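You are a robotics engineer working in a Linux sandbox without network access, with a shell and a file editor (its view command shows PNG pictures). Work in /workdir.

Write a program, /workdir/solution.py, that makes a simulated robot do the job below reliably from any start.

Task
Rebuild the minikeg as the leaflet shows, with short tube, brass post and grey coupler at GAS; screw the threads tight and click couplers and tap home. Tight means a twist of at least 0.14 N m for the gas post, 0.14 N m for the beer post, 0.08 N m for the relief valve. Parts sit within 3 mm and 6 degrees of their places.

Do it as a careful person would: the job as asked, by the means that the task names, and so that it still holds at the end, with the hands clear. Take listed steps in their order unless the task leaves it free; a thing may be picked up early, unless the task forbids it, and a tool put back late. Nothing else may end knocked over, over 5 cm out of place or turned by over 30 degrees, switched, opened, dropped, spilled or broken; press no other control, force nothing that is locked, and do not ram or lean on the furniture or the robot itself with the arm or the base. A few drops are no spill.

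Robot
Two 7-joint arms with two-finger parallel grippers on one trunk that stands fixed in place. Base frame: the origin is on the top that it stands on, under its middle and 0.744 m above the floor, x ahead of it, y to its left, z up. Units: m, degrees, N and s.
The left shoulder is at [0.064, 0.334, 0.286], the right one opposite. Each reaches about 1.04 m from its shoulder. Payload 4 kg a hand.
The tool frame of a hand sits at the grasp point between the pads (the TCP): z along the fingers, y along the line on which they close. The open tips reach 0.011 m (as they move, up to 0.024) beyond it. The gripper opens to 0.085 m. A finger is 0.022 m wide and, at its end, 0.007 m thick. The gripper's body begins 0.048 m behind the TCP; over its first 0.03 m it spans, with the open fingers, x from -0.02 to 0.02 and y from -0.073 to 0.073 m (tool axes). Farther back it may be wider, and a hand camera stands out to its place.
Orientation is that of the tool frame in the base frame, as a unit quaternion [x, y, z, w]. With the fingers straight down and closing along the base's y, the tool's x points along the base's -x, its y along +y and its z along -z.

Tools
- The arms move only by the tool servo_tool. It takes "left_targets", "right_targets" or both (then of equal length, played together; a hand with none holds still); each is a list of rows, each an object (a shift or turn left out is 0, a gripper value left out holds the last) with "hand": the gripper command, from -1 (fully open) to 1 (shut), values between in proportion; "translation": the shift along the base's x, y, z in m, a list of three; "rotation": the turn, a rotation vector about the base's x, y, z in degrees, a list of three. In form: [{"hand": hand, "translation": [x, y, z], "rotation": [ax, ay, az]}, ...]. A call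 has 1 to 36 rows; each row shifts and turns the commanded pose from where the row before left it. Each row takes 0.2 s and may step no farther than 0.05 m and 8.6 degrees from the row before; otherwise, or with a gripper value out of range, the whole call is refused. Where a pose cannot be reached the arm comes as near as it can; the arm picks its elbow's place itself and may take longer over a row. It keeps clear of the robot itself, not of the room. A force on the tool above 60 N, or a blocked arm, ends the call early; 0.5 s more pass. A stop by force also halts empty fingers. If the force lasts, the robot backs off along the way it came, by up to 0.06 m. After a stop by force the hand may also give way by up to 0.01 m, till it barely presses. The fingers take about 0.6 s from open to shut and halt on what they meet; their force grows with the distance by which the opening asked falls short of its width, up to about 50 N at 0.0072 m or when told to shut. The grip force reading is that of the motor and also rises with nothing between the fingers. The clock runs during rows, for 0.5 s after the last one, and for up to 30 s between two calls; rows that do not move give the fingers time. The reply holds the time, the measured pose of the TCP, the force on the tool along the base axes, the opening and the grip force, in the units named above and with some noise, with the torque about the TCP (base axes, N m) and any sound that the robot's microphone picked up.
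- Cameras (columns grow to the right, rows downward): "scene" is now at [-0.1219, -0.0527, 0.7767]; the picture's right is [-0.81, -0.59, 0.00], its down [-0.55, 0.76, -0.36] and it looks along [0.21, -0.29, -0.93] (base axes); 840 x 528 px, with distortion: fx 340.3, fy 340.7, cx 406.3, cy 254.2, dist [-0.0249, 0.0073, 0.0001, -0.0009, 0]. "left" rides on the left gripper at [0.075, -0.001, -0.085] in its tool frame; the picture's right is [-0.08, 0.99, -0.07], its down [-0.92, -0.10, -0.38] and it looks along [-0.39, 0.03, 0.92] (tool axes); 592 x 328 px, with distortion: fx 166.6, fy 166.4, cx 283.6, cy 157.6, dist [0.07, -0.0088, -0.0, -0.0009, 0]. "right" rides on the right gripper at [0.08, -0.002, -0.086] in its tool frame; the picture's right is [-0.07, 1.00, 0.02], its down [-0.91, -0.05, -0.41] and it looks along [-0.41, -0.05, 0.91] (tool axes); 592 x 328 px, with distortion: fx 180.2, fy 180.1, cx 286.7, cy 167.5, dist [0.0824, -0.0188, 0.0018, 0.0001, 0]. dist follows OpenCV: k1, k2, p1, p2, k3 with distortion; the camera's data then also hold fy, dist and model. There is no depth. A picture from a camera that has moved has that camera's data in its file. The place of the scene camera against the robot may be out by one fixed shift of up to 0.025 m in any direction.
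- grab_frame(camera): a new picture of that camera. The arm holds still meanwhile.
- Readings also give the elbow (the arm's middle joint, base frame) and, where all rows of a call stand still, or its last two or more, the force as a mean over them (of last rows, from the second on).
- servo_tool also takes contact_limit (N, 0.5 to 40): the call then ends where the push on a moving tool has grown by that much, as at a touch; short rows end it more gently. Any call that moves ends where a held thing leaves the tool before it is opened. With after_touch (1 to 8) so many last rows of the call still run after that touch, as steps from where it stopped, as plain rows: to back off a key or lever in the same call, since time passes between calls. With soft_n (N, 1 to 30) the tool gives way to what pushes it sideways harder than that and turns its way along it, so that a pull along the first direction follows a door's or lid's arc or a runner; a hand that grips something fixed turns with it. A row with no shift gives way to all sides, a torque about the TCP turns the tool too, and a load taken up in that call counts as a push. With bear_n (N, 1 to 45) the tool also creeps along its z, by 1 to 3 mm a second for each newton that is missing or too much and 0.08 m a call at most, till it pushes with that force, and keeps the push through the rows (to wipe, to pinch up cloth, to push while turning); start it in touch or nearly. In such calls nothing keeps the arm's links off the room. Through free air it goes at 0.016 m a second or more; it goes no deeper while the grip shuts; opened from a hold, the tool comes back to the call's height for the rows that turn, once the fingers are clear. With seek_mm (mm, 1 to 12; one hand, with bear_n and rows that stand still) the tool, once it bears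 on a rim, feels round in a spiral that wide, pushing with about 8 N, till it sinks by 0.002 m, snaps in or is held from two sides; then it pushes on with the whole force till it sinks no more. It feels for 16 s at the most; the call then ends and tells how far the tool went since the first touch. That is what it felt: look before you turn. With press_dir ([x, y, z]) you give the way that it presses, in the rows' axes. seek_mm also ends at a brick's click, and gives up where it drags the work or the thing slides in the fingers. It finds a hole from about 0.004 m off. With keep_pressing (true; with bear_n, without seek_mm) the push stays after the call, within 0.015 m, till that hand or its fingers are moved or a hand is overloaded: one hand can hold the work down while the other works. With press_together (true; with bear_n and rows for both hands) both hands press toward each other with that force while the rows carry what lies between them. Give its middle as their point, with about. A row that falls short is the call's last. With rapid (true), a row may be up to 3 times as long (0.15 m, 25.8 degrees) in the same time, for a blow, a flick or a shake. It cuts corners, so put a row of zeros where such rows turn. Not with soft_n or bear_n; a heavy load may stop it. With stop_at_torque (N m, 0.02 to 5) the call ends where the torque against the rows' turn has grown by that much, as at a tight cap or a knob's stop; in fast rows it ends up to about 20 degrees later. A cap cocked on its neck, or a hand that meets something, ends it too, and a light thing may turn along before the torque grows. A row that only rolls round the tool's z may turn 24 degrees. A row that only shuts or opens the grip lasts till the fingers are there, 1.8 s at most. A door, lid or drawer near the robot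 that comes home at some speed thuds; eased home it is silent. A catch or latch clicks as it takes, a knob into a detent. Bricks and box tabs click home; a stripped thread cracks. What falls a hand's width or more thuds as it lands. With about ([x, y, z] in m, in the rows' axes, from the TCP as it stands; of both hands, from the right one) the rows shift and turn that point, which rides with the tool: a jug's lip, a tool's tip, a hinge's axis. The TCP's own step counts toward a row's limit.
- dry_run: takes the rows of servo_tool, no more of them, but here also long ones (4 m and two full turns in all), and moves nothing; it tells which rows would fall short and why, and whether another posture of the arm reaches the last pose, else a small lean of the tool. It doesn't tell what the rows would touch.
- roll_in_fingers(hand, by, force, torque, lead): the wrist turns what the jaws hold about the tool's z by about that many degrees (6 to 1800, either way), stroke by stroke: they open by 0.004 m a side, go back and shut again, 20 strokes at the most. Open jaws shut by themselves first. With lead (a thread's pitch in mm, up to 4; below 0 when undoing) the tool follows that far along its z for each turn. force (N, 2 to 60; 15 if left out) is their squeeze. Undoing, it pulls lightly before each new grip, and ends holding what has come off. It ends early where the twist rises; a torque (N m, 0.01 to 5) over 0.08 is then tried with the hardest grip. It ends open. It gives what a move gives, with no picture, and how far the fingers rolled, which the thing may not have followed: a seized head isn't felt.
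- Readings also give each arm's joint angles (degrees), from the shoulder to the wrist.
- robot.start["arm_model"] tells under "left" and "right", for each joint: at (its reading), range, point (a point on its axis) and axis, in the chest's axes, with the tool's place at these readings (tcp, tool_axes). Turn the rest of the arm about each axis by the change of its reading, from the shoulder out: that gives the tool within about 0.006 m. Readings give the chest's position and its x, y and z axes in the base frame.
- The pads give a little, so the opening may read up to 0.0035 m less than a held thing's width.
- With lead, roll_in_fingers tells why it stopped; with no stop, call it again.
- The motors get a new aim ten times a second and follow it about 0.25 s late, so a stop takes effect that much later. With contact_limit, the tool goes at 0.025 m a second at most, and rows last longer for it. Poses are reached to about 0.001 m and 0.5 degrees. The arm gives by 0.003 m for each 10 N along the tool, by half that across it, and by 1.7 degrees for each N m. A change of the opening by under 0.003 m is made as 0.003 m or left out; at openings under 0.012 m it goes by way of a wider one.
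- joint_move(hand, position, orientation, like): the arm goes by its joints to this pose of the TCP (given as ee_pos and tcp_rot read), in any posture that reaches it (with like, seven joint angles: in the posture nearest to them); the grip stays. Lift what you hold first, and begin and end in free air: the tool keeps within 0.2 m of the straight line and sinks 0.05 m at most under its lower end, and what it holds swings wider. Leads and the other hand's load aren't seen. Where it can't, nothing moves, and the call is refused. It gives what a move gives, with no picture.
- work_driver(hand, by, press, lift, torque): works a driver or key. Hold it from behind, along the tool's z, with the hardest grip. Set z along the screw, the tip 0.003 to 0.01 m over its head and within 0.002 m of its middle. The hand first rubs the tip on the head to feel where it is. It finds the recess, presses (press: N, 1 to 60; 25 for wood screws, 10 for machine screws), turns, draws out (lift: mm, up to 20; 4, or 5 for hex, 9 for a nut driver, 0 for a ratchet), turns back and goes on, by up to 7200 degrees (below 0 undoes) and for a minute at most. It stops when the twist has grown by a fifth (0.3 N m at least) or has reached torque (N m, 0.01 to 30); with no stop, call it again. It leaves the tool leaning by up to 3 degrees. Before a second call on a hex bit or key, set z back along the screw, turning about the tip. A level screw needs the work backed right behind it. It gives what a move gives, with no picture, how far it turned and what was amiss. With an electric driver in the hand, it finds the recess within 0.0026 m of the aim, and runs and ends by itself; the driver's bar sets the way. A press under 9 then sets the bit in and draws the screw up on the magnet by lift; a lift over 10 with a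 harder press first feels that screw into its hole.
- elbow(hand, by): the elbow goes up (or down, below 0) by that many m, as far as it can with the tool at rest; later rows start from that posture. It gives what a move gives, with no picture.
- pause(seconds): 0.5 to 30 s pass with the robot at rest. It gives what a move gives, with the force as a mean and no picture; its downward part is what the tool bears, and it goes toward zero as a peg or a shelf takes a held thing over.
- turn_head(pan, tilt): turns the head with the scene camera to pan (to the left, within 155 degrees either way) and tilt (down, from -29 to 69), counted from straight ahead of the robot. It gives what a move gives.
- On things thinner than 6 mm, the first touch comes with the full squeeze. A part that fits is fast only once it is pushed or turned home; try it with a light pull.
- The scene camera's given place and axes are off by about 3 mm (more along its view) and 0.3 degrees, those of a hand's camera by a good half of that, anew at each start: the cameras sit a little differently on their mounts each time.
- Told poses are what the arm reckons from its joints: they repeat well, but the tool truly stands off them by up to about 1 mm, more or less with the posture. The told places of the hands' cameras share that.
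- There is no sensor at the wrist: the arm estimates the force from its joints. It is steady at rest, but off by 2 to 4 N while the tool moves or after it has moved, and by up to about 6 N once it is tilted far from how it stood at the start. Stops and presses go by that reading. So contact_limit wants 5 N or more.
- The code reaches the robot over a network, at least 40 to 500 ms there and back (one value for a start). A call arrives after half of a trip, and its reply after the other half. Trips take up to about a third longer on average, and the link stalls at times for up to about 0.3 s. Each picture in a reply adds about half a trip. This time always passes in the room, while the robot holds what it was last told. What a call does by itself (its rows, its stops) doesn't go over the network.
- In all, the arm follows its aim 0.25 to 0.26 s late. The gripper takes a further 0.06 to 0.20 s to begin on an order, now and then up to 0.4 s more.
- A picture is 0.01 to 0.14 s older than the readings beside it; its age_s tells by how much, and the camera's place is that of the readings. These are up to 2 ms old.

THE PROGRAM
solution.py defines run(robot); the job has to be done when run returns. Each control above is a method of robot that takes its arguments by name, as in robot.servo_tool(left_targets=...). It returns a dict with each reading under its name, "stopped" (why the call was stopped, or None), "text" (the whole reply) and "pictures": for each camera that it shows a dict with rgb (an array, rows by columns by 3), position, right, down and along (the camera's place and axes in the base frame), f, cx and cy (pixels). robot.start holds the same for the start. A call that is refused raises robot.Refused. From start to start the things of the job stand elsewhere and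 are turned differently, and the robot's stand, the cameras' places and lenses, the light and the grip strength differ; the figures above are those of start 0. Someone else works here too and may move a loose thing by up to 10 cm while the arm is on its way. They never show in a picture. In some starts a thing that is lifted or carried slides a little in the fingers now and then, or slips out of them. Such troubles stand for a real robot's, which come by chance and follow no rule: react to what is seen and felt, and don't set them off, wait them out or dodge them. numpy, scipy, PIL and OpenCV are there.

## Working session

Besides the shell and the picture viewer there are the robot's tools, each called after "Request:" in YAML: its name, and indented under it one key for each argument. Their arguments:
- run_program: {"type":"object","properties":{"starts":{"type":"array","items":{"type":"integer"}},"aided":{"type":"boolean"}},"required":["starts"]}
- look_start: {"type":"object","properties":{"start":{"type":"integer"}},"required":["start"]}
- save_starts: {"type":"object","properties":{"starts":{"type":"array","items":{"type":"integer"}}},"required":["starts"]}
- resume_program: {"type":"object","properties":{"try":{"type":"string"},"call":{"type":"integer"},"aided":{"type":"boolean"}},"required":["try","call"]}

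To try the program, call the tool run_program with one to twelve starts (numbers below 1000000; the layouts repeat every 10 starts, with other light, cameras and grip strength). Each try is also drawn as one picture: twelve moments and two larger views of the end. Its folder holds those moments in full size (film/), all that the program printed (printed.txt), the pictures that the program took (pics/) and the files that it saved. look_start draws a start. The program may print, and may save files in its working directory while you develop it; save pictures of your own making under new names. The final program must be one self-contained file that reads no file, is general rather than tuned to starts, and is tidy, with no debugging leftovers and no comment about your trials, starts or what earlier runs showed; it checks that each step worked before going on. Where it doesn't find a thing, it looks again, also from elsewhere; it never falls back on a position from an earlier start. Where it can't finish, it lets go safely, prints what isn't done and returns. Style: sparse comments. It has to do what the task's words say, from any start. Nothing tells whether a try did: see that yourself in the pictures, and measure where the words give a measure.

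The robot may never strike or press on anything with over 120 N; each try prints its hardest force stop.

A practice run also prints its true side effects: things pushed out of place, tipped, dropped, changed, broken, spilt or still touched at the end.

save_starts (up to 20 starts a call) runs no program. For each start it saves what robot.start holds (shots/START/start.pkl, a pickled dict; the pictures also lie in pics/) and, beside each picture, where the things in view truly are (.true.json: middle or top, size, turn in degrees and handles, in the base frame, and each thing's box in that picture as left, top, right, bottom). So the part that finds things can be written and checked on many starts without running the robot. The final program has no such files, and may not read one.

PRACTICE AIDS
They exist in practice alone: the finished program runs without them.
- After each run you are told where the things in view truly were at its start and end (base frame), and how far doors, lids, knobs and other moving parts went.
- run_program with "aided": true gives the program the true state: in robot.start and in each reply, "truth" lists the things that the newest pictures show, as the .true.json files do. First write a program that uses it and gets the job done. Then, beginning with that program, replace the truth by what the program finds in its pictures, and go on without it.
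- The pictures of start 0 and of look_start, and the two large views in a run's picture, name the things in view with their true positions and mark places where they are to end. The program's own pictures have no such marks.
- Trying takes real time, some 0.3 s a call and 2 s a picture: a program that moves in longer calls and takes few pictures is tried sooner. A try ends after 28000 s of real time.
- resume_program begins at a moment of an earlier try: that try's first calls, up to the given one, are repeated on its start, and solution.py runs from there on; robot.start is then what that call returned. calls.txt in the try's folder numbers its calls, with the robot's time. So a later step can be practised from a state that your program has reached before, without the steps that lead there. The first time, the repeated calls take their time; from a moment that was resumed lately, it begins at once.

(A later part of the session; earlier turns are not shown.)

```bash
cd /workdir && ls -la . src && wc -l src/*.py
```

```text
.:
total 296
drwxr-xr-x 10 agent agent  4096 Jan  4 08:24 .
drwxr-xr-x 22 root  root   4096 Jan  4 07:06 ..
drwxr-xr-x  2 agent agent  4096 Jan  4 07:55 __pycache__
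-rw-r--r--  1 agent agent  3513 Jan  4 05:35 camfix.pkl
-rw-r--r--  1 agent agent   619 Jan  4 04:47 crop.py
drwxr-xr-x 24 agent agent  4096 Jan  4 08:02 data
-rw-r--r--  1 agent agent  6479 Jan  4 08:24 dev.py
-rw-r--r--  1 agent agent 33479 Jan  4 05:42 fits.pkl
-rw-r--r--  1 agent agent 10682 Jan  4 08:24 fits0.pkl
-rw-r--r--  1 agent agent 10682 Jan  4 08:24 fits1.pkl
-rw-r--r--  1 agent agent  1096 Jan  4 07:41 headfix.pkl
-rwxr-xr-x  1 agent agent   124 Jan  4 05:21 mk.sh
-rw-r--r--  1 agent agent   929 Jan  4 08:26 o1.txt
-rw-r--r--  1 agent agent   775 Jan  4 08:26 o2.txt
drwxr-xr-x  2 agent agent  4096 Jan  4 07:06 pics
drwxr-xr-x 47 agent agent  4096 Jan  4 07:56 runs
drwxr-xr-x 22 agent agent  4096 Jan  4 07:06 shots
-rw-r--r--  1 agent agent 74668 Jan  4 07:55 solution.py
drwxr-xr-x  2 agent agent  4096 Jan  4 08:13 src
drwxr-xr-x  3 agent agent  4096 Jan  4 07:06 start0
-rw-r--r--  1 agent agent  3235 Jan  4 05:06 t1.py
-rw-r--r--  1 agent agent  2782 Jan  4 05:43 t10.py
-rw-r--r--  1 agent agent   743 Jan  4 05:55 t11.py
-rw-r--r--  1 agent agent  1672 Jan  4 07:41 t12.py
-rw-r--r--  1 agent agent   971 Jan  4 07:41 t13.py
-rw-r--r--  1 agent agent  1465 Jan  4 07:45 t14.py
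-rw-r--r--  1 agent agent   750 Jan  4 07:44 t15.py
-rw-r--r--  1 agent agent   395 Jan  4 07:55 t16.py
-rw-r--r--  1 agent agent   835 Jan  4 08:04 t17.py
-rw-r--r--  1 agent agent  1419 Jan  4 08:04 t18.py
-rw-r--r--  1 agent agent  1079 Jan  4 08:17 t19.py
-rw-r--r--  1 agent agent  2714 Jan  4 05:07 t2.py
-rw-r--r--  1 agent agent  1551 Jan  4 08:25 t20.py
-rw-r--r--  1 agent agent   652 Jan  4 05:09 t3.py
-rw-r--r--  1 agent agent   849 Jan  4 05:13 t4.py
-rw-r--r--  1 agent agent   899 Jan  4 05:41 t5.py
-rw-r--r--  1 agent agent  2103 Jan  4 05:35 t6.py
-rw-r--r--  1 agent agent  1599 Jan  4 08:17 t7.py
-rw-r--r--  1 agent agent   635 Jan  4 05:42 t8.py
-rw-r--r--  1 agent agent  1391 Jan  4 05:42 t9.py
drwxr-xr-x  2 agent agent  4096 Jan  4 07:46 v

src:
total 140
drwxr-xr-x  2 agent agent  4096 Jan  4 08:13 .
drwxr-xr-x 10 agent agent  4096 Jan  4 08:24 ..
-rw-r--r--  1 agent agent  6013 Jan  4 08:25 10_geometry.py
-rw-r--r--  1 agent agent  3944 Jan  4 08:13 20_parts.py
-rw-r--r--  1 agent agent 11069 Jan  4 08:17 30_vision.py
-rw-r--r--  1 agent agent 19462 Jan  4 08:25 40_motion.py
-rw-r--r--  1 agent agent  9973 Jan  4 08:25 50_scene.py
-rw-r--r--  1 agent agent  3680 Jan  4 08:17 55_match.py
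-rw-r--r--  1 agent agent  8846 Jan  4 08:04 56_room.py
-rw-r--r--  1 agent agent  3554 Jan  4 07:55 60_survey.py
-rw-r--r--  1 agent agent 10749 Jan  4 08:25 70_handling.py
-rw-r--r--  1 agent agent  3471 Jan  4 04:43 base0.py
-rw-r--r--  1 agent agent   652 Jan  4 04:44 e1.py
-rw-r--r--  1 agent agent  1607 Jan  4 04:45 e2.py
-rw-r--r--  1 agent agent  1525 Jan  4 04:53 e3.py
-rw-r--r--  1 agent agent  1983 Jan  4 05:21 e4.py
-rw-r--r--  1 agent agent  1858 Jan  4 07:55 e5.py
-rw-r--r--  1 agent agent  2786 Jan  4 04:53 kin0.py
-rw-r--r--  1 agent agent  1954 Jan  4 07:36 rec.py
-rw-r--r--  1 agent agent  8070 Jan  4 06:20 x0.py
-rw-r--r--  1 agent agent  1900 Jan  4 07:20 x1.py
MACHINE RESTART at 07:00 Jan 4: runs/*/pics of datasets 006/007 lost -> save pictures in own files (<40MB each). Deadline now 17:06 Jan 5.
Exp 010: tubes (flange grip, drop 5mm) and poppets (stem grip) went in fine; tube middles keg z 134 / 93, poppet middle 170 (foot ~149, touch force at 148.6). Replay on resume is NOT exact (valve was lost in replay).
Exp 011: posts touch at foot 149; roll_in_fingers has ~60 s limit -> stopped None means NOT tight, call again. state runs/011_start26/'state_beer post_in.pkl' call 425.
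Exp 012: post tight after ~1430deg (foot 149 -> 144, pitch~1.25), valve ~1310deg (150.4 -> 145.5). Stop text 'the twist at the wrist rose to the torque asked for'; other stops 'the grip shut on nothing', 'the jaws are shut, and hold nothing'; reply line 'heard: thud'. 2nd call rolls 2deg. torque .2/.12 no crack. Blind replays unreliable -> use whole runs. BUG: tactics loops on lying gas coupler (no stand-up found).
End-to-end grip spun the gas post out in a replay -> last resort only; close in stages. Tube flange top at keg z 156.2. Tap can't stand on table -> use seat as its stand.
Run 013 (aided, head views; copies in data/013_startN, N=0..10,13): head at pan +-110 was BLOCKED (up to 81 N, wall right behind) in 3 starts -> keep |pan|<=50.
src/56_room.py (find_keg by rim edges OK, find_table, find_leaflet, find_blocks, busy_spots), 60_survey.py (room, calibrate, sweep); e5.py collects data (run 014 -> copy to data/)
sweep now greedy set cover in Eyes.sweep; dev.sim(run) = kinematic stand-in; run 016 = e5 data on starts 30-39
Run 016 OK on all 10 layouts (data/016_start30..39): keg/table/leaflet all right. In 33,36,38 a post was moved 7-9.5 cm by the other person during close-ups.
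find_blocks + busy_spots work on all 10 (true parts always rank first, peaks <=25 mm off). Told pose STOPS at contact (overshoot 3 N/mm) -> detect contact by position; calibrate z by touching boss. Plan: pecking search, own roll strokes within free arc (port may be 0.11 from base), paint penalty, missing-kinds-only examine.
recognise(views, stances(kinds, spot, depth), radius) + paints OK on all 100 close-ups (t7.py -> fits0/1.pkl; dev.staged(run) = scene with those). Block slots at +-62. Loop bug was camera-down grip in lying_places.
   150 src/10_geometry.py
    81 src/20_parts.py
   212 src/30_vision.py
   392 src/40_motion.py
   208 src/50_scene.py
    66 src/55_match.py
   171 src/56_room.py
    69 src/60_survey.py
   191 src/70_handling.py
    67 src/base0.py
    12 src/e1.py
    26 src/e2.py
    27 src/e3.py
    39 src/e4.py
    26 src/e5.py
    51 src/kin0.py
    31 src/rec.py
   104 src/x0.py
    23 src/x1.py
  1946 total
```

```bash
cd /workdir && cat src/10_*.py src/20_*.py src/30_*.py
```

```text
"""Rebuilds the minikeg: relief valve, dip tubes, poppets, posts, couplers and tap."""
from collections import Counter
from copy import copy
from dataclasses import dataclass, replace
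from functools import cached_property

import cv2
import numpy as np
from scipy.spatial.transform import Rotation

MM = 0.001
UP = np.array([0.0, 0.0, 1.0])


class Trouble(Exception):
    """A step did not work out."""


# ---------------------------------------------------------------- geometry

def unit(v):
    v = np.asarray(v, float)
    return v / np.linalg.norm(v, axis=-1, keepdims=True)


def pose(at=(0, 0, 0), turn=(0, 0, 0)):
    """4x4 transform from a position and a rotation vector in radians."""
    T = np.eye(4)
    T[:3, :3] = cv2.Rodrigues(np.asarray(turn, float))[0]
    T[:3, 3] = at
    return T


def spin(axis, degrees):
    return pose(turn=np.radians(degrees) * np.eye(3)['xyz'.index(axis)])


def raised(T, height):
    return pose(height * UP) @ T


def apply(T, points):
    return np.asarray(points, float) @ T[:3, :3].T + T[:3, 3]


def inverse(T):
    return np.linalg.inv(T)


def turn_between(A, B):
    """Rotation vector that takes the orientation of A to that of B."""
    return Rotation.from_matrix(B[:3, :3] @ A[:3, :3].T).as_rotvec()


def degrees_between(a, b):
    return np.degrees(np.arccos(np.clip(np.dot(unit(a), unit(b)), -1, 1)))


def angle_about(axis, a, b):
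    """Radians from a to b round an axis that is square to both."""
    return np.arctan2((np.cross(a, b) * axis).sum(-1), (a * b).sum(-1))


def heading(v):
    return np.degrees(np.arctan2(v[1], v[0]))


def flat_distance(a, b):
    return np.linalg.norm(np.asarray(a)[..., :2] - np.asarray(b)[..., :2], axis=-1)


class Solid:
    """Convex body turned from a profile of (height, radius) pairs in mm."""

    def __init__(self, profile, paint='steel', sides=28, place=np.eye(4), stretch=(1, 1), weight=1.0):
        height, radius = np.array(profile, float).T * MM
        angle = (np.arange(sides) + 0.5) * 2 * np.pi / sides
        radius = radius / np.cos(np.pi / sides) ** (1 if sides < 8 else 0.5)
        ring = np.stack([np.outer(radius, np.cos(angle)) * stretch[0], np.outer(radius, np.sin(angle)) * stretch[1],
                         np.repeat(height[:, None], sides, 1)], -1)
        ring = apply(place, ring)
        after = np.roll(ring, -1, 1)
        normals = unit(np.cross(after[:-1] - ring[:-1], ring[1:] - ring[:-1])).reshape(-1, 3)
        self.normals = np.vstack([normals, -place[:3, 2], place[:3, 2]])
        anchors = np.vstack([ring[:-1].reshape(-1, 3), ring[0, 0], ring[-1, 0]])
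        self.offsets = (self.normals * anchors).sum(1)
        face = np.arange(len(normals)).reshape(-1, sides)
        below = np.vstack([np.full(sides, len(normals)), face])
        above = np.vstack([face, np.full(sides, len(normals) + 1)])
        self.starts = np.vstack([ring.reshape(-1, 3), ring[:-1].reshape(-1, 3)])
        self.ends = np.vstack([after.reshape(-1, 3), ring[1:].reshape(-1, 3)])
        self.left = np.concatenate([below.ravel(), np.roll(face, 1, 1).ravel()])
        self.right = np.concatenate([above.ravel(), face.ravel()])
        self.sharp = (self.normals[self.left] * self.normals[self.right]).sum(1) < 0.75
        self.corners = ring.reshape(-1, 3)
        self.middle = self.corners.mean(0)
        self.paint, self.weight = paint, weight

    def moved(self, T):
        other = copy(self)
        other.starts, other.ends, other.corners, other.middle = (apply(T, p) for p in (self.starts, self.ends, self.corners, self.middle))
        other.normals = self.normals @ T[:3, :3].T
        other.offsets = self.offsets + other.normals @ T[:3, 3]
        return other

    def crossing(self, eye, points):
        """Where the lines from the eye (0) through the points (1) enter the solid; inf if they miss it."""
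        rate = (points - eye) @ self.normals.T
        with np.errstate(divide='ignore', invalid='ignore'):
            t = (self.offsets - self.normals @ eye) / rate
        enter = np.where(rate < 0, t, -np.inf).max(1)
        leave = np.where(rate > 0, t, np.inf).min(1)
        return np.where((enter < leave) & (leave > 0), enter, np.inf)


def box(low, high, **more):
    low, high = np.array(low, float), np.array(high, float)
    centre = pose((low + high) / 2 * [MM, MM, 0])
    place = more.pop('place', np.eye(4)) @ centre
    return Solid([(low[2], 1), (high[2], 1)], sides=4, stretch=(high - low)[:2] / 2, place=place, **more)


def hole(height, radius, **more):
    return Solid([(height - 0.05, radius), (height + 0.05, radius)], 'hole', **more)


def outline(solids, eye, spacing):
    """Visible edges of a body: points, directions, weights, and whether each borders on the background."""
    found = []
    for index, s in enumerate(solids):
        facing = s.normals @ eye > s.offsets
        rim = facing[s.left] != facing[s.right]
        shown = np.flatnonzero(rim | (facing[s.left] & s.sharp))
        span = s.ends[shown] - s.starts[shown]
        seen = np.linalg.norm(np.cross(span, unit(s.starts[shown] - eye)), axis=1)
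        count = np.ceil(seen / spacing + 1e-9).astype(int)
        edge = np.repeat(np.arange(len(shown)), count)
        along = (np.arange(len(edge)) - (np.cumsum(count) - count)[edge] + 0.5) / count[edge]
        found.append(np.column_stack([s.starts[shown][edge] + along[:, None] * span[edge], unit(span)[edge],
                                      (seen / count)[edge] * s.weight, rim[shown][edge], np.full(len(edge), index)]))
    found = np.vstack(found)
    found = found[found[:, 6] > 0.02 * spacing]
    points, owner = found[:, :3], found[:, 8]
    nearest = np.full(len(points), np.inf)
    for index, s in enumerate(solids):
        others = owner != index
        nearest[others] = np.minimum(nearest[others], s.crossing(eye, points[others]))
    keep = nearest > 1 - 1e-5
    outer = (found[:, 7] > 0) & np.isinf(nearest)
    return points[keep], found[keep, 3:6], found[keep, 6], outer[keep]


# ---------------------------------------------------------------- the kit (sizes in mm, origin at a part's foot)

def post(paint):
    return [Solid([(0, 13), (26, 13)], paint, sides=6), Solid([(26, 12.7), (29, 12.6), (29.6, 11.2)], paint, weight=0.5),
            Solid([(29.6, 7.6), (46.7, 7.6), (48, 6.3)], paint), hole(0, 9.8), hole(48, 4.1)]


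def coupler(paint):
    return [Solid([(0, 14.4), (38.6, 14.4), (42, 11.9)], paint), Solid([(3, 16.5), (10.2, 16.5)], paint), hole(0, 10.2)]


def tube(length):
    return [Solid([(length - 1.3, 8), (length, 8)]), Solid([(0, 4.3), (length - 1.3, 4.3)]), hole(length, 3.5)]


def pipe(start, end, radius, **more):
    """A steel pipe between two points (x, z)."""
    out, up = np.subtract(end, start)
    place = pose([start[0] * MM, 0, start[1] * MM]) @ spin('y', np.degrees(np.arctan2(out, up)))
    return Solid([(0, radius), (np.hypot(out, up), radius)], place=place, **more)


SHAPES = {
    'relief valve': [Solid([(8.8, 10), (26, 10), (27, 9)], 'red'), Solid([(0, 4.3), (8.8, 4.3)], 'brass', weight=1.5),
                     Solid([(27, 2.2), (29, 2.2)], 'pin', weight=0.5)],
    'short tube': tube(44),
    'long tube': tube(127),
    'poppet': [Solid([(7.5, 5.9), (20, 6.1)]), Solid([(20, 2.9), (39.5, 2.9), (41, 1.8)]), Solid([(0, 2.8), (7.5, 2.8)], weight=0.5)],
    'gas post': post('brass'),
    'beer post': post('steel'),
    'gas coupler': coupler('grey') + [pipe((14.3, 30), (35.5, 30), 3.6, weight=1.5)],
    'beer coupler': coupler('black') + [hole(42, 5.5)],
    'tap': [Solid([(15, 9.9), (38.7, 9.9), (41, 7.5)]), Solid([(41, 4), (69.4, 7), (73, 5.5)], 'blue'),
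            Solid([(0, 5), (15, 5)], weight=0.3), pipe((9.8, 30.3), (39.7, 30.3), 3.5), pipe((39.7, 30.3), (46, 21), 3.5, weight=0.5)],
}

LENGTH = {kind: max(s.corners[:, 2].max() for s in solids if s.paint != 'hole') for kind, solids in SHAPES.items()}

# How a part can rest: its tilt, its roll about its own axis, and the turn after which it looks the same.
RESTS = {
    'relief valve': [(90, 0, 360), (0, 0, 0), (180, 0, 0)],
    'short tube': [(0, 0, 0), (84.6, 0, 360), (180, 0, 0)],
    'long tube': [(88.2, 0, 360), (0, 0, 0)],
    'poppet': [(0, 0, 0), (90, 0, 360)],
    'gas post': [(90, 0, 360), (0, 0, 60), (180, 0, 60)],
    'beer post': [(90, 0, 360), (0, 0, 60), (180, 0, 60)],
    'gas coupler': [(93.5, 73, 360), (93.5, -73, 360), (0, 0, 360), (180, 0, 360)],
    'beer coupler': [(93.9, 0, 360), (0, 0, 0), (180, 0, 0)],
    'tap': [(90, 82, 360), (90, -82, 360), (0, 0, 360)],
}


def resting(kind, tilt, roll):
    """Pose of a part that rests on z = 0 with its middle over the origin."""
    T = spin('y', tilt) @ spin('z', roll) @ pose([0, 0, -LENGTH[kind] / 2])
    return raised(T, -min(apply(T, s.corners)[:, 2].min() for s in SHAPES[kind] if s.paint != 'hole'))


# How deep a part may stand in a block's hole.
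SINKS = {'relief valve': 8.8 * MM, 'short tube': 42 * MM, 'long tube': 125 * MM, 'poppet': 7.5 * MM, 'tap': 15 * MM}

PORTS = {'GAS': np.array([-58, 0, 0]) * MM, 'BEER': np.array([58, 0, 0]) * MM, 'lid': np.array([0, -32, 0]) * MM}


def port(name, paint):
    place = pose(PORTS[name])
    return [Solid([(141.4, 16), (142.2, 16)], paint, place=place),
            Solid([(142.2, 9.15), (152.3, 9.15), (153.4, 8)], place=place, weight=0.3), hole(152, 5.3, place=place)]


KEG_RADIUS, KEG_TOP = 96 * MM, 142 * MM
KEG_PORTS = port('GAS', 'red') + port('BEER', 'blue')
KEG_BODY = [Solid([(9, 94.5), (123, 94.5), (141.2, 83)], sides=48, weight=0.3), Solid([(0, 96), (9, 96)], 'black', 48, weight=0.3)]
KEG_LID = [Solid([(141.2, 1), (142, 1)], stretch=(32, 56), weight=0.3), hole(152, 5, place=pose(PORTS['lid']))]
KEG = KEG_BODY + KEG_PORTS + KEG_LID

TABLE = np.array([0.75, 1.4])
LEAFLET = [box([-1, -210, 0], [0, 210, 305], place=spin('y', -30)), box([-193, -210, 0], [-2, 210, 1])]
BLOCKS = np.array([[190, 60, 40], [190, 60, 20], [190, 20, 60], [190, 40, 60]]) * MM


# ---------------------------------------------------------------- pictures

BINS = 12


def sample(image, uv):
    count = uv.size // 2
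    flat = np.zeros(((count // 1024 + 1) * 1024, 2), np.float32)
    flat[:count] = uv.reshape(-1, 2)
    values = cv2.remap(image, flat.reshape(-1, 1024, 2), None, cv2.INTER_LINEAR)
    return values.reshape(len(flat), -1)[:count].reshape(uv.shape[:-1] + image.shape[2:])


def blur(image, sigma):
    return cv2.GaussianBlur(image, (0, 0), sigma)


class View:
    """A picture with its camera, its colour edges and the solids known to hide parts of it."""

    def __init__(self, picture, tool=None):
        u, _, vt = np.linalg.svd(np.column_stack([picture['right'], picture['down'], picture['along']]))
        self.T = pose(picture['position'])
        self.T[:3, :3] = u @ vt
        self.tool = tool
        self.focal = np.array([picture['f'], picture.get('fy', picture['f'])], float)
        self.centre = np.array([picture['cx'], picture['cy']], float)
        self.dist = np.array(picture.get('dist', np.zeros(5)), float)
        self.rgb = np.asarray(picture['rgb'], np.float32)[..., :3]
        self.size = np.array(self.rgb.shape[1::-1])
        self.usable = np.zeros(self.rgb.shape[:2], np.float32)
        self.usable[3:-3, 3:-3] = 1
        self.widest = np.linalg.norm(self.undistort(np.array([[0, 0], [1, 0], [0, 1], [1, 1]]) * self.size), axis=1).max()
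        self.tensor = self.edge_tensor()

    @property
    def eye(self):
        return self.T[:3, 3]

    def edge_tensor(self):
        """Per pixel, the xx, xy and yy energy of sharp colour edges in units of the picture's grain."""
        mix = np.array([[1, 1, 1], [1, -1, 0], [1, 1, -2]], np.float32) / np.sqrt([[3], [2], [6]], dtype=np.float32)
        image = self.rgb @ mix.T
        level = np.sqrt(blur(image[..., 0], 5) + 25)[..., None]

        def slopes(sigma):
            smooth = blur(image, sigma)
            return [cv2.Sobel(smooth, cv2.CV_32F, *d, ksize=1) / level for d in ((1, 0), (0, 1))]
        (gx, gy), (wx, wy) = slopes(0.9), slopes(3.0)
        grain = np.median(np.hypot(gx - wx, gy - wy).reshape(-1, 3), axis=0)
        grain = np.hypot(grain, np.array([0.11, 0.04, 0.04], np.float32))
        gx, gy, wx, wy = gx / grain, gy / grain, wx / grain, wy / grain
        tensor = np.stack([(gx * gx).sum(2), (gx * gy).sum(2), (gy * gy).sum(2)], -1)
        broad = np.sqrt((wx * wx + wy * wy).sum(2) / (tensor[..., 0] + tensor[..., 2] + 1e-6))
        return tensor * (np.clip(1.1 - broad, 0, 0.7) ** 2 / 0.49)[..., None]

    def undistort(self, uv):
        K = np.array([[self.focal[0], 0, self.centre[0]], [0, self.focal[1], self.centre[1]], [0, 0, 1]])
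        uv = np.asarray(uv, float).reshape(-1, 1, 2)
        return cv2.undistortPointsIter(uv, K, self.dist, None, None, (3, 40, 1e-6)).reshape(-1, 2)

    def rays(self, uv):
        flat = self.undistort(uv)
        return unit(np.column_stack([flat, np.ones(len(flat))]) @ self.T[:3, :3].T)

    def at_height(self, uv, z):
        rays = self.rays(uv)
        return self.eye + rays * (z - self.eye[2]) / np.minimum(rays[:, 2:], -1e-3)

    def project(self, points):
        local = (np.asarray(points, float) - self.eye) @ self.T[:3, :3]
        depth = np.maximum(local[..., 2], np.hypot(local[..., 0], local[..., 1]) / (1.15 * self.widest) + 1e-9)
        x, y = local[..., 0] / depth, local[..., 1] / depth
        k1, k2, p1, p2, k3 = self.dist
        r2 = x * x + y * y
        gain = 1 + r2 * (k1 + r2 * (k2 + r2 * k3))
        bent = np.stack([x * gain + 2 * p1 * x * y + p2 * (r2 + 2 * x * x),
                         y * gain + 2 * p2 * x * y + p1 * (r2 + 2 * y * y)], -1)
        return np.where((depth > local[..., 2])[..., None], -1e3, bent * self.focal + self.centre)

    def mask(self, obstacles, level):
        """Marks as unusable the pixels in which one of the obstacles hides that level."""
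        columns, rows = -(-self.size // 4)
        far = self.at_height(np.stack(np.meshgrid(np.arange(columns), np.arange(rows)), -1) * 4 + 1.5, level)
        hidden = np.any([o.hides(self.eye, far) for o in obstacles], axis=0).reshape(rows, columns).astype(np.float32)
        self.usable[cv2.resize(hidden, None, fx=4, fy=4)[:self.size[1], :self.size[0]] > 0.2] = 0

    def shows(self, points, within=np.inf):
        """Whether each point is in plain sight, and no farther off than that."""
        return (sample(self.usable, self.project(points)) > 0.9) & (np.linalg.norm(points - self.eye, axis=-1) < within)

    def scale(self, point):
        """Pixels a metre at this point."""
        return self.focal[0] / max((point - self.eye) @ self.T[:3, 2], 0.02)

    def edges_of(self, solids, T, step=2.0):
        """A body's outline in this picture: points on the body, pixels, normals, weights, outer or not."""
        scale = self.scale(apply(T, solids[0].middle))
        points, directions, weights, outer = outline(solids, apply(inverse(T), self.eye), step / scale)
        uv = self.project(apply(T, points))
        along = self.project(apply(T, points + 1e-5 * directions)) - uv
        normals = unit(along[:, ::-1] * [1, -1] + 1e-12)
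        return points, uv, normals, weights * scale * np.where(outer, 1, 0.6), outer

    def strength(self, uv, normals):
        """Strength of the edges at these pixels that run across the normals."""
        xx, xy, yy = np.moveaxis(sample(self.tensor, uv), -1, 0)
        nx, ny = normals[..., 0], normals[..., 1]
        return np.sqrt(np.maximum((xx - yy) * (nx * nx - ny * ny) + 4 * xy * nx * ny, 0))

    @cached_property
    def evidence(self):
        """For each of BINS directions of the normal, how much each pixel speaks for an edge (below zero: against)."""
        grid = np.stack(np.meshgrid(*map(np.arange, self.size)), -1).astype(np.float32)
        xx, xy, yy = np.moveaxis(self.tensor, -1, 0)
        maps = []
        for angle in np.arange(BINS) * np.pi / BINS:
            energy = np.maximum((xx - yy) * np.cos(2 * angle) + 2 * xy * np.sin(2 * angle), 0).astype(np.float32)
            normal = np.float32([np.cos(angle), np.sin(angle)])
            beside = np.maximum(*(cv2.remap(energy, grid + s * normal, None, cv2.INTER_LINEAR) for s in (-1, 1)))
            ridge = (energy >= beside) * energy / (energy + 12)
            maps.append(np.minimum(3.2 * blur(ridge, 1.2), 1) - 1.2 * blur(ridge, 5) - 0.2)
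        return np.array(maps)

    def votes(self, uv, normals):
        """The evidence for edges at these pixels."""
        u, v = (np.clip(uv[..., i] + 0.5, 0, self.size[i] - 1).astype(int) for i in (0, 1))
        direction = np.round(np.arctan2(normals[..., 1], normals[..., 0]) * BINS / np.pi).astype(int) % BINS
        pixel = v * self.size[0] + u
        return self.evidence.take(direction * self.usable.size + pixel) * self.usable.take(pixel)

    def nearest_edges(self, uv, normals, reach):
        """Offset along each normal to the likeliest edge, and how sure that edge is (0 to 1)."""
        offsets = np.arange(-np.ceil(reach) - 0.5, np.ceil(reach) + 0.6, 0.5)
        profile = self.strength(uv[:, None] + offsets[:, None] * normals[:, None], normals[:, None])
        before, peak, after = profile[:, :-2], profile[:, 1:-1], profile[:, 2:]
        where = offsets[1:-1] + 0.25 * (after - before) / np.maximum(2 * peak - before - after, 1e-6)
        sure = np.where((peak > before) & (peak >= after), peak ** 2 / (peak ** 2 + 12), 0)
        best = (sure * np.exp(-(np.clip(where, -99, 99) / reach) ** 2)).argmax(1)[:, None]
        sure = np.take_along_axis(sure, best, 1)[:, 0]
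        return np.where(sure > 0, np.take_along_axis(where, best, 1)[:, 0], 0), sure


def refine(sights, spread, reaches=(4, 3, 2, 1.5, 1.2)):
    """Fits x to the edges, held near zero by its spread. A sight is a view, a body's solids and its pose as a function of x."""
    spread = np.asarray(spread, float)
    x = np.zeros(len(spread))
    for reach in reaches:
        rows, misses, trust = [], [], []
        for view, solids, place in sights:
            points, uv, normals, weights, _ = view.edges_of(solids, place(x))
            offset, sure = view.nearest_edges(uv, normals, reach)
            moved = view.project([apply(place(x + dx), points) for dx in np.diag(spread * 1e-3)]) - uv
            rows.append(1e3 * (moved * normals).sum(-1).T)
            misses.append(offset)
            trust.append(sure * weights * (sample(view.usable, uv) > 0.9))
        J, miss, trust = np.vstack(rows), np.concatenate(misses), np.concatenate(trust)
        step = np.zeros(len(x))
        for width in (reach, reach / 2, reach / 3):
            w = 0.5 * trust / (1 + ((miss - J @ step) / width) ** 2)
            step = np.linalg.solve(J.T * w @ J + np.eye(len(x)), J.T * w @ miss - x / spread)
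        x = x + step * spread
    return x


def support(views, solids, T):
    """Share of a body's visible outline that lies on edges, and the visible length in pixels."""
    gained = total = 0.0
    for view in views:
        _, uv, normals, weights, _ = view.edges_of(solids, T)
        offset, sure = view.nearest_edges(uv, normals, 1.5)
        weights = weights * (sample(view.usable, uv) > 0.9)
        gained += weights @ (sure * np.exp(-(offset / 1.2) ** 2))
        total += weights.sum()
    return gained / (total + 1e-9), total


def best_shift(views, solids, T, shifts):
    """The best of some small shifts of a body, with its vote."""
    total = np.zeros(len(shifts))
    for view in views:
        points, uv, normals, weights, _ = view.edges_of(solids, T, 3.0)
        points = apply(T, np.vstack([solids[0].middle, points]))
        rates = (view.project(points + MM * np.eye(3)[:, None]) - view.project(points)) / MM
        moved = view.project(points[0] + shifts) - view.project(points[0])
        total += view.votes(uv + moved[:, None] + np.tensordot(shifts, rates[:, 1:] - rates[:, :1], 1), normals) @ weights
    return total.max(), pose(shifts[total.argmax()]) @ T


def disc(radius, step):
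    """Level shifts that fill a circle."""
    line = np.arange(-(radius // step), radius // step + 1) * step
    shifts = np.stack(np.meshgrid(line, line, [0.0]), -1).reshape(-1, 3)
    return shifts[np.linalg.norm(shifts, axis=1) <= radius]


def colour(views, solids, T, paint):
    """Median colour of what the views show of a body's solids of that paint."""
    seen = [np.zeros((0, 3))]
    for view in views:
        eye = apply(inverse(T), view.eye)
        for solid in solids:
            if solid.paint == paint:
                points = solid.middle + (solid.corners - solid.middle) * np.array([0.3, 0.55, 0.8])[:, None, None]
                points = points.reshape(-1, 3)
                first = np.argmin([s.crossing(eye, points) for s in solids], axis=0) == solids.index(solid)
                uv = view.project(apply(T, points[first]))
                seen.append(sample(view.rgb, uv)[sample(view.usable, uv) > 0.9])
    seen = np.vstack(seen)
    return np.median(seen, axis=0) if len(seen) else np.full(3, 128.0)
```

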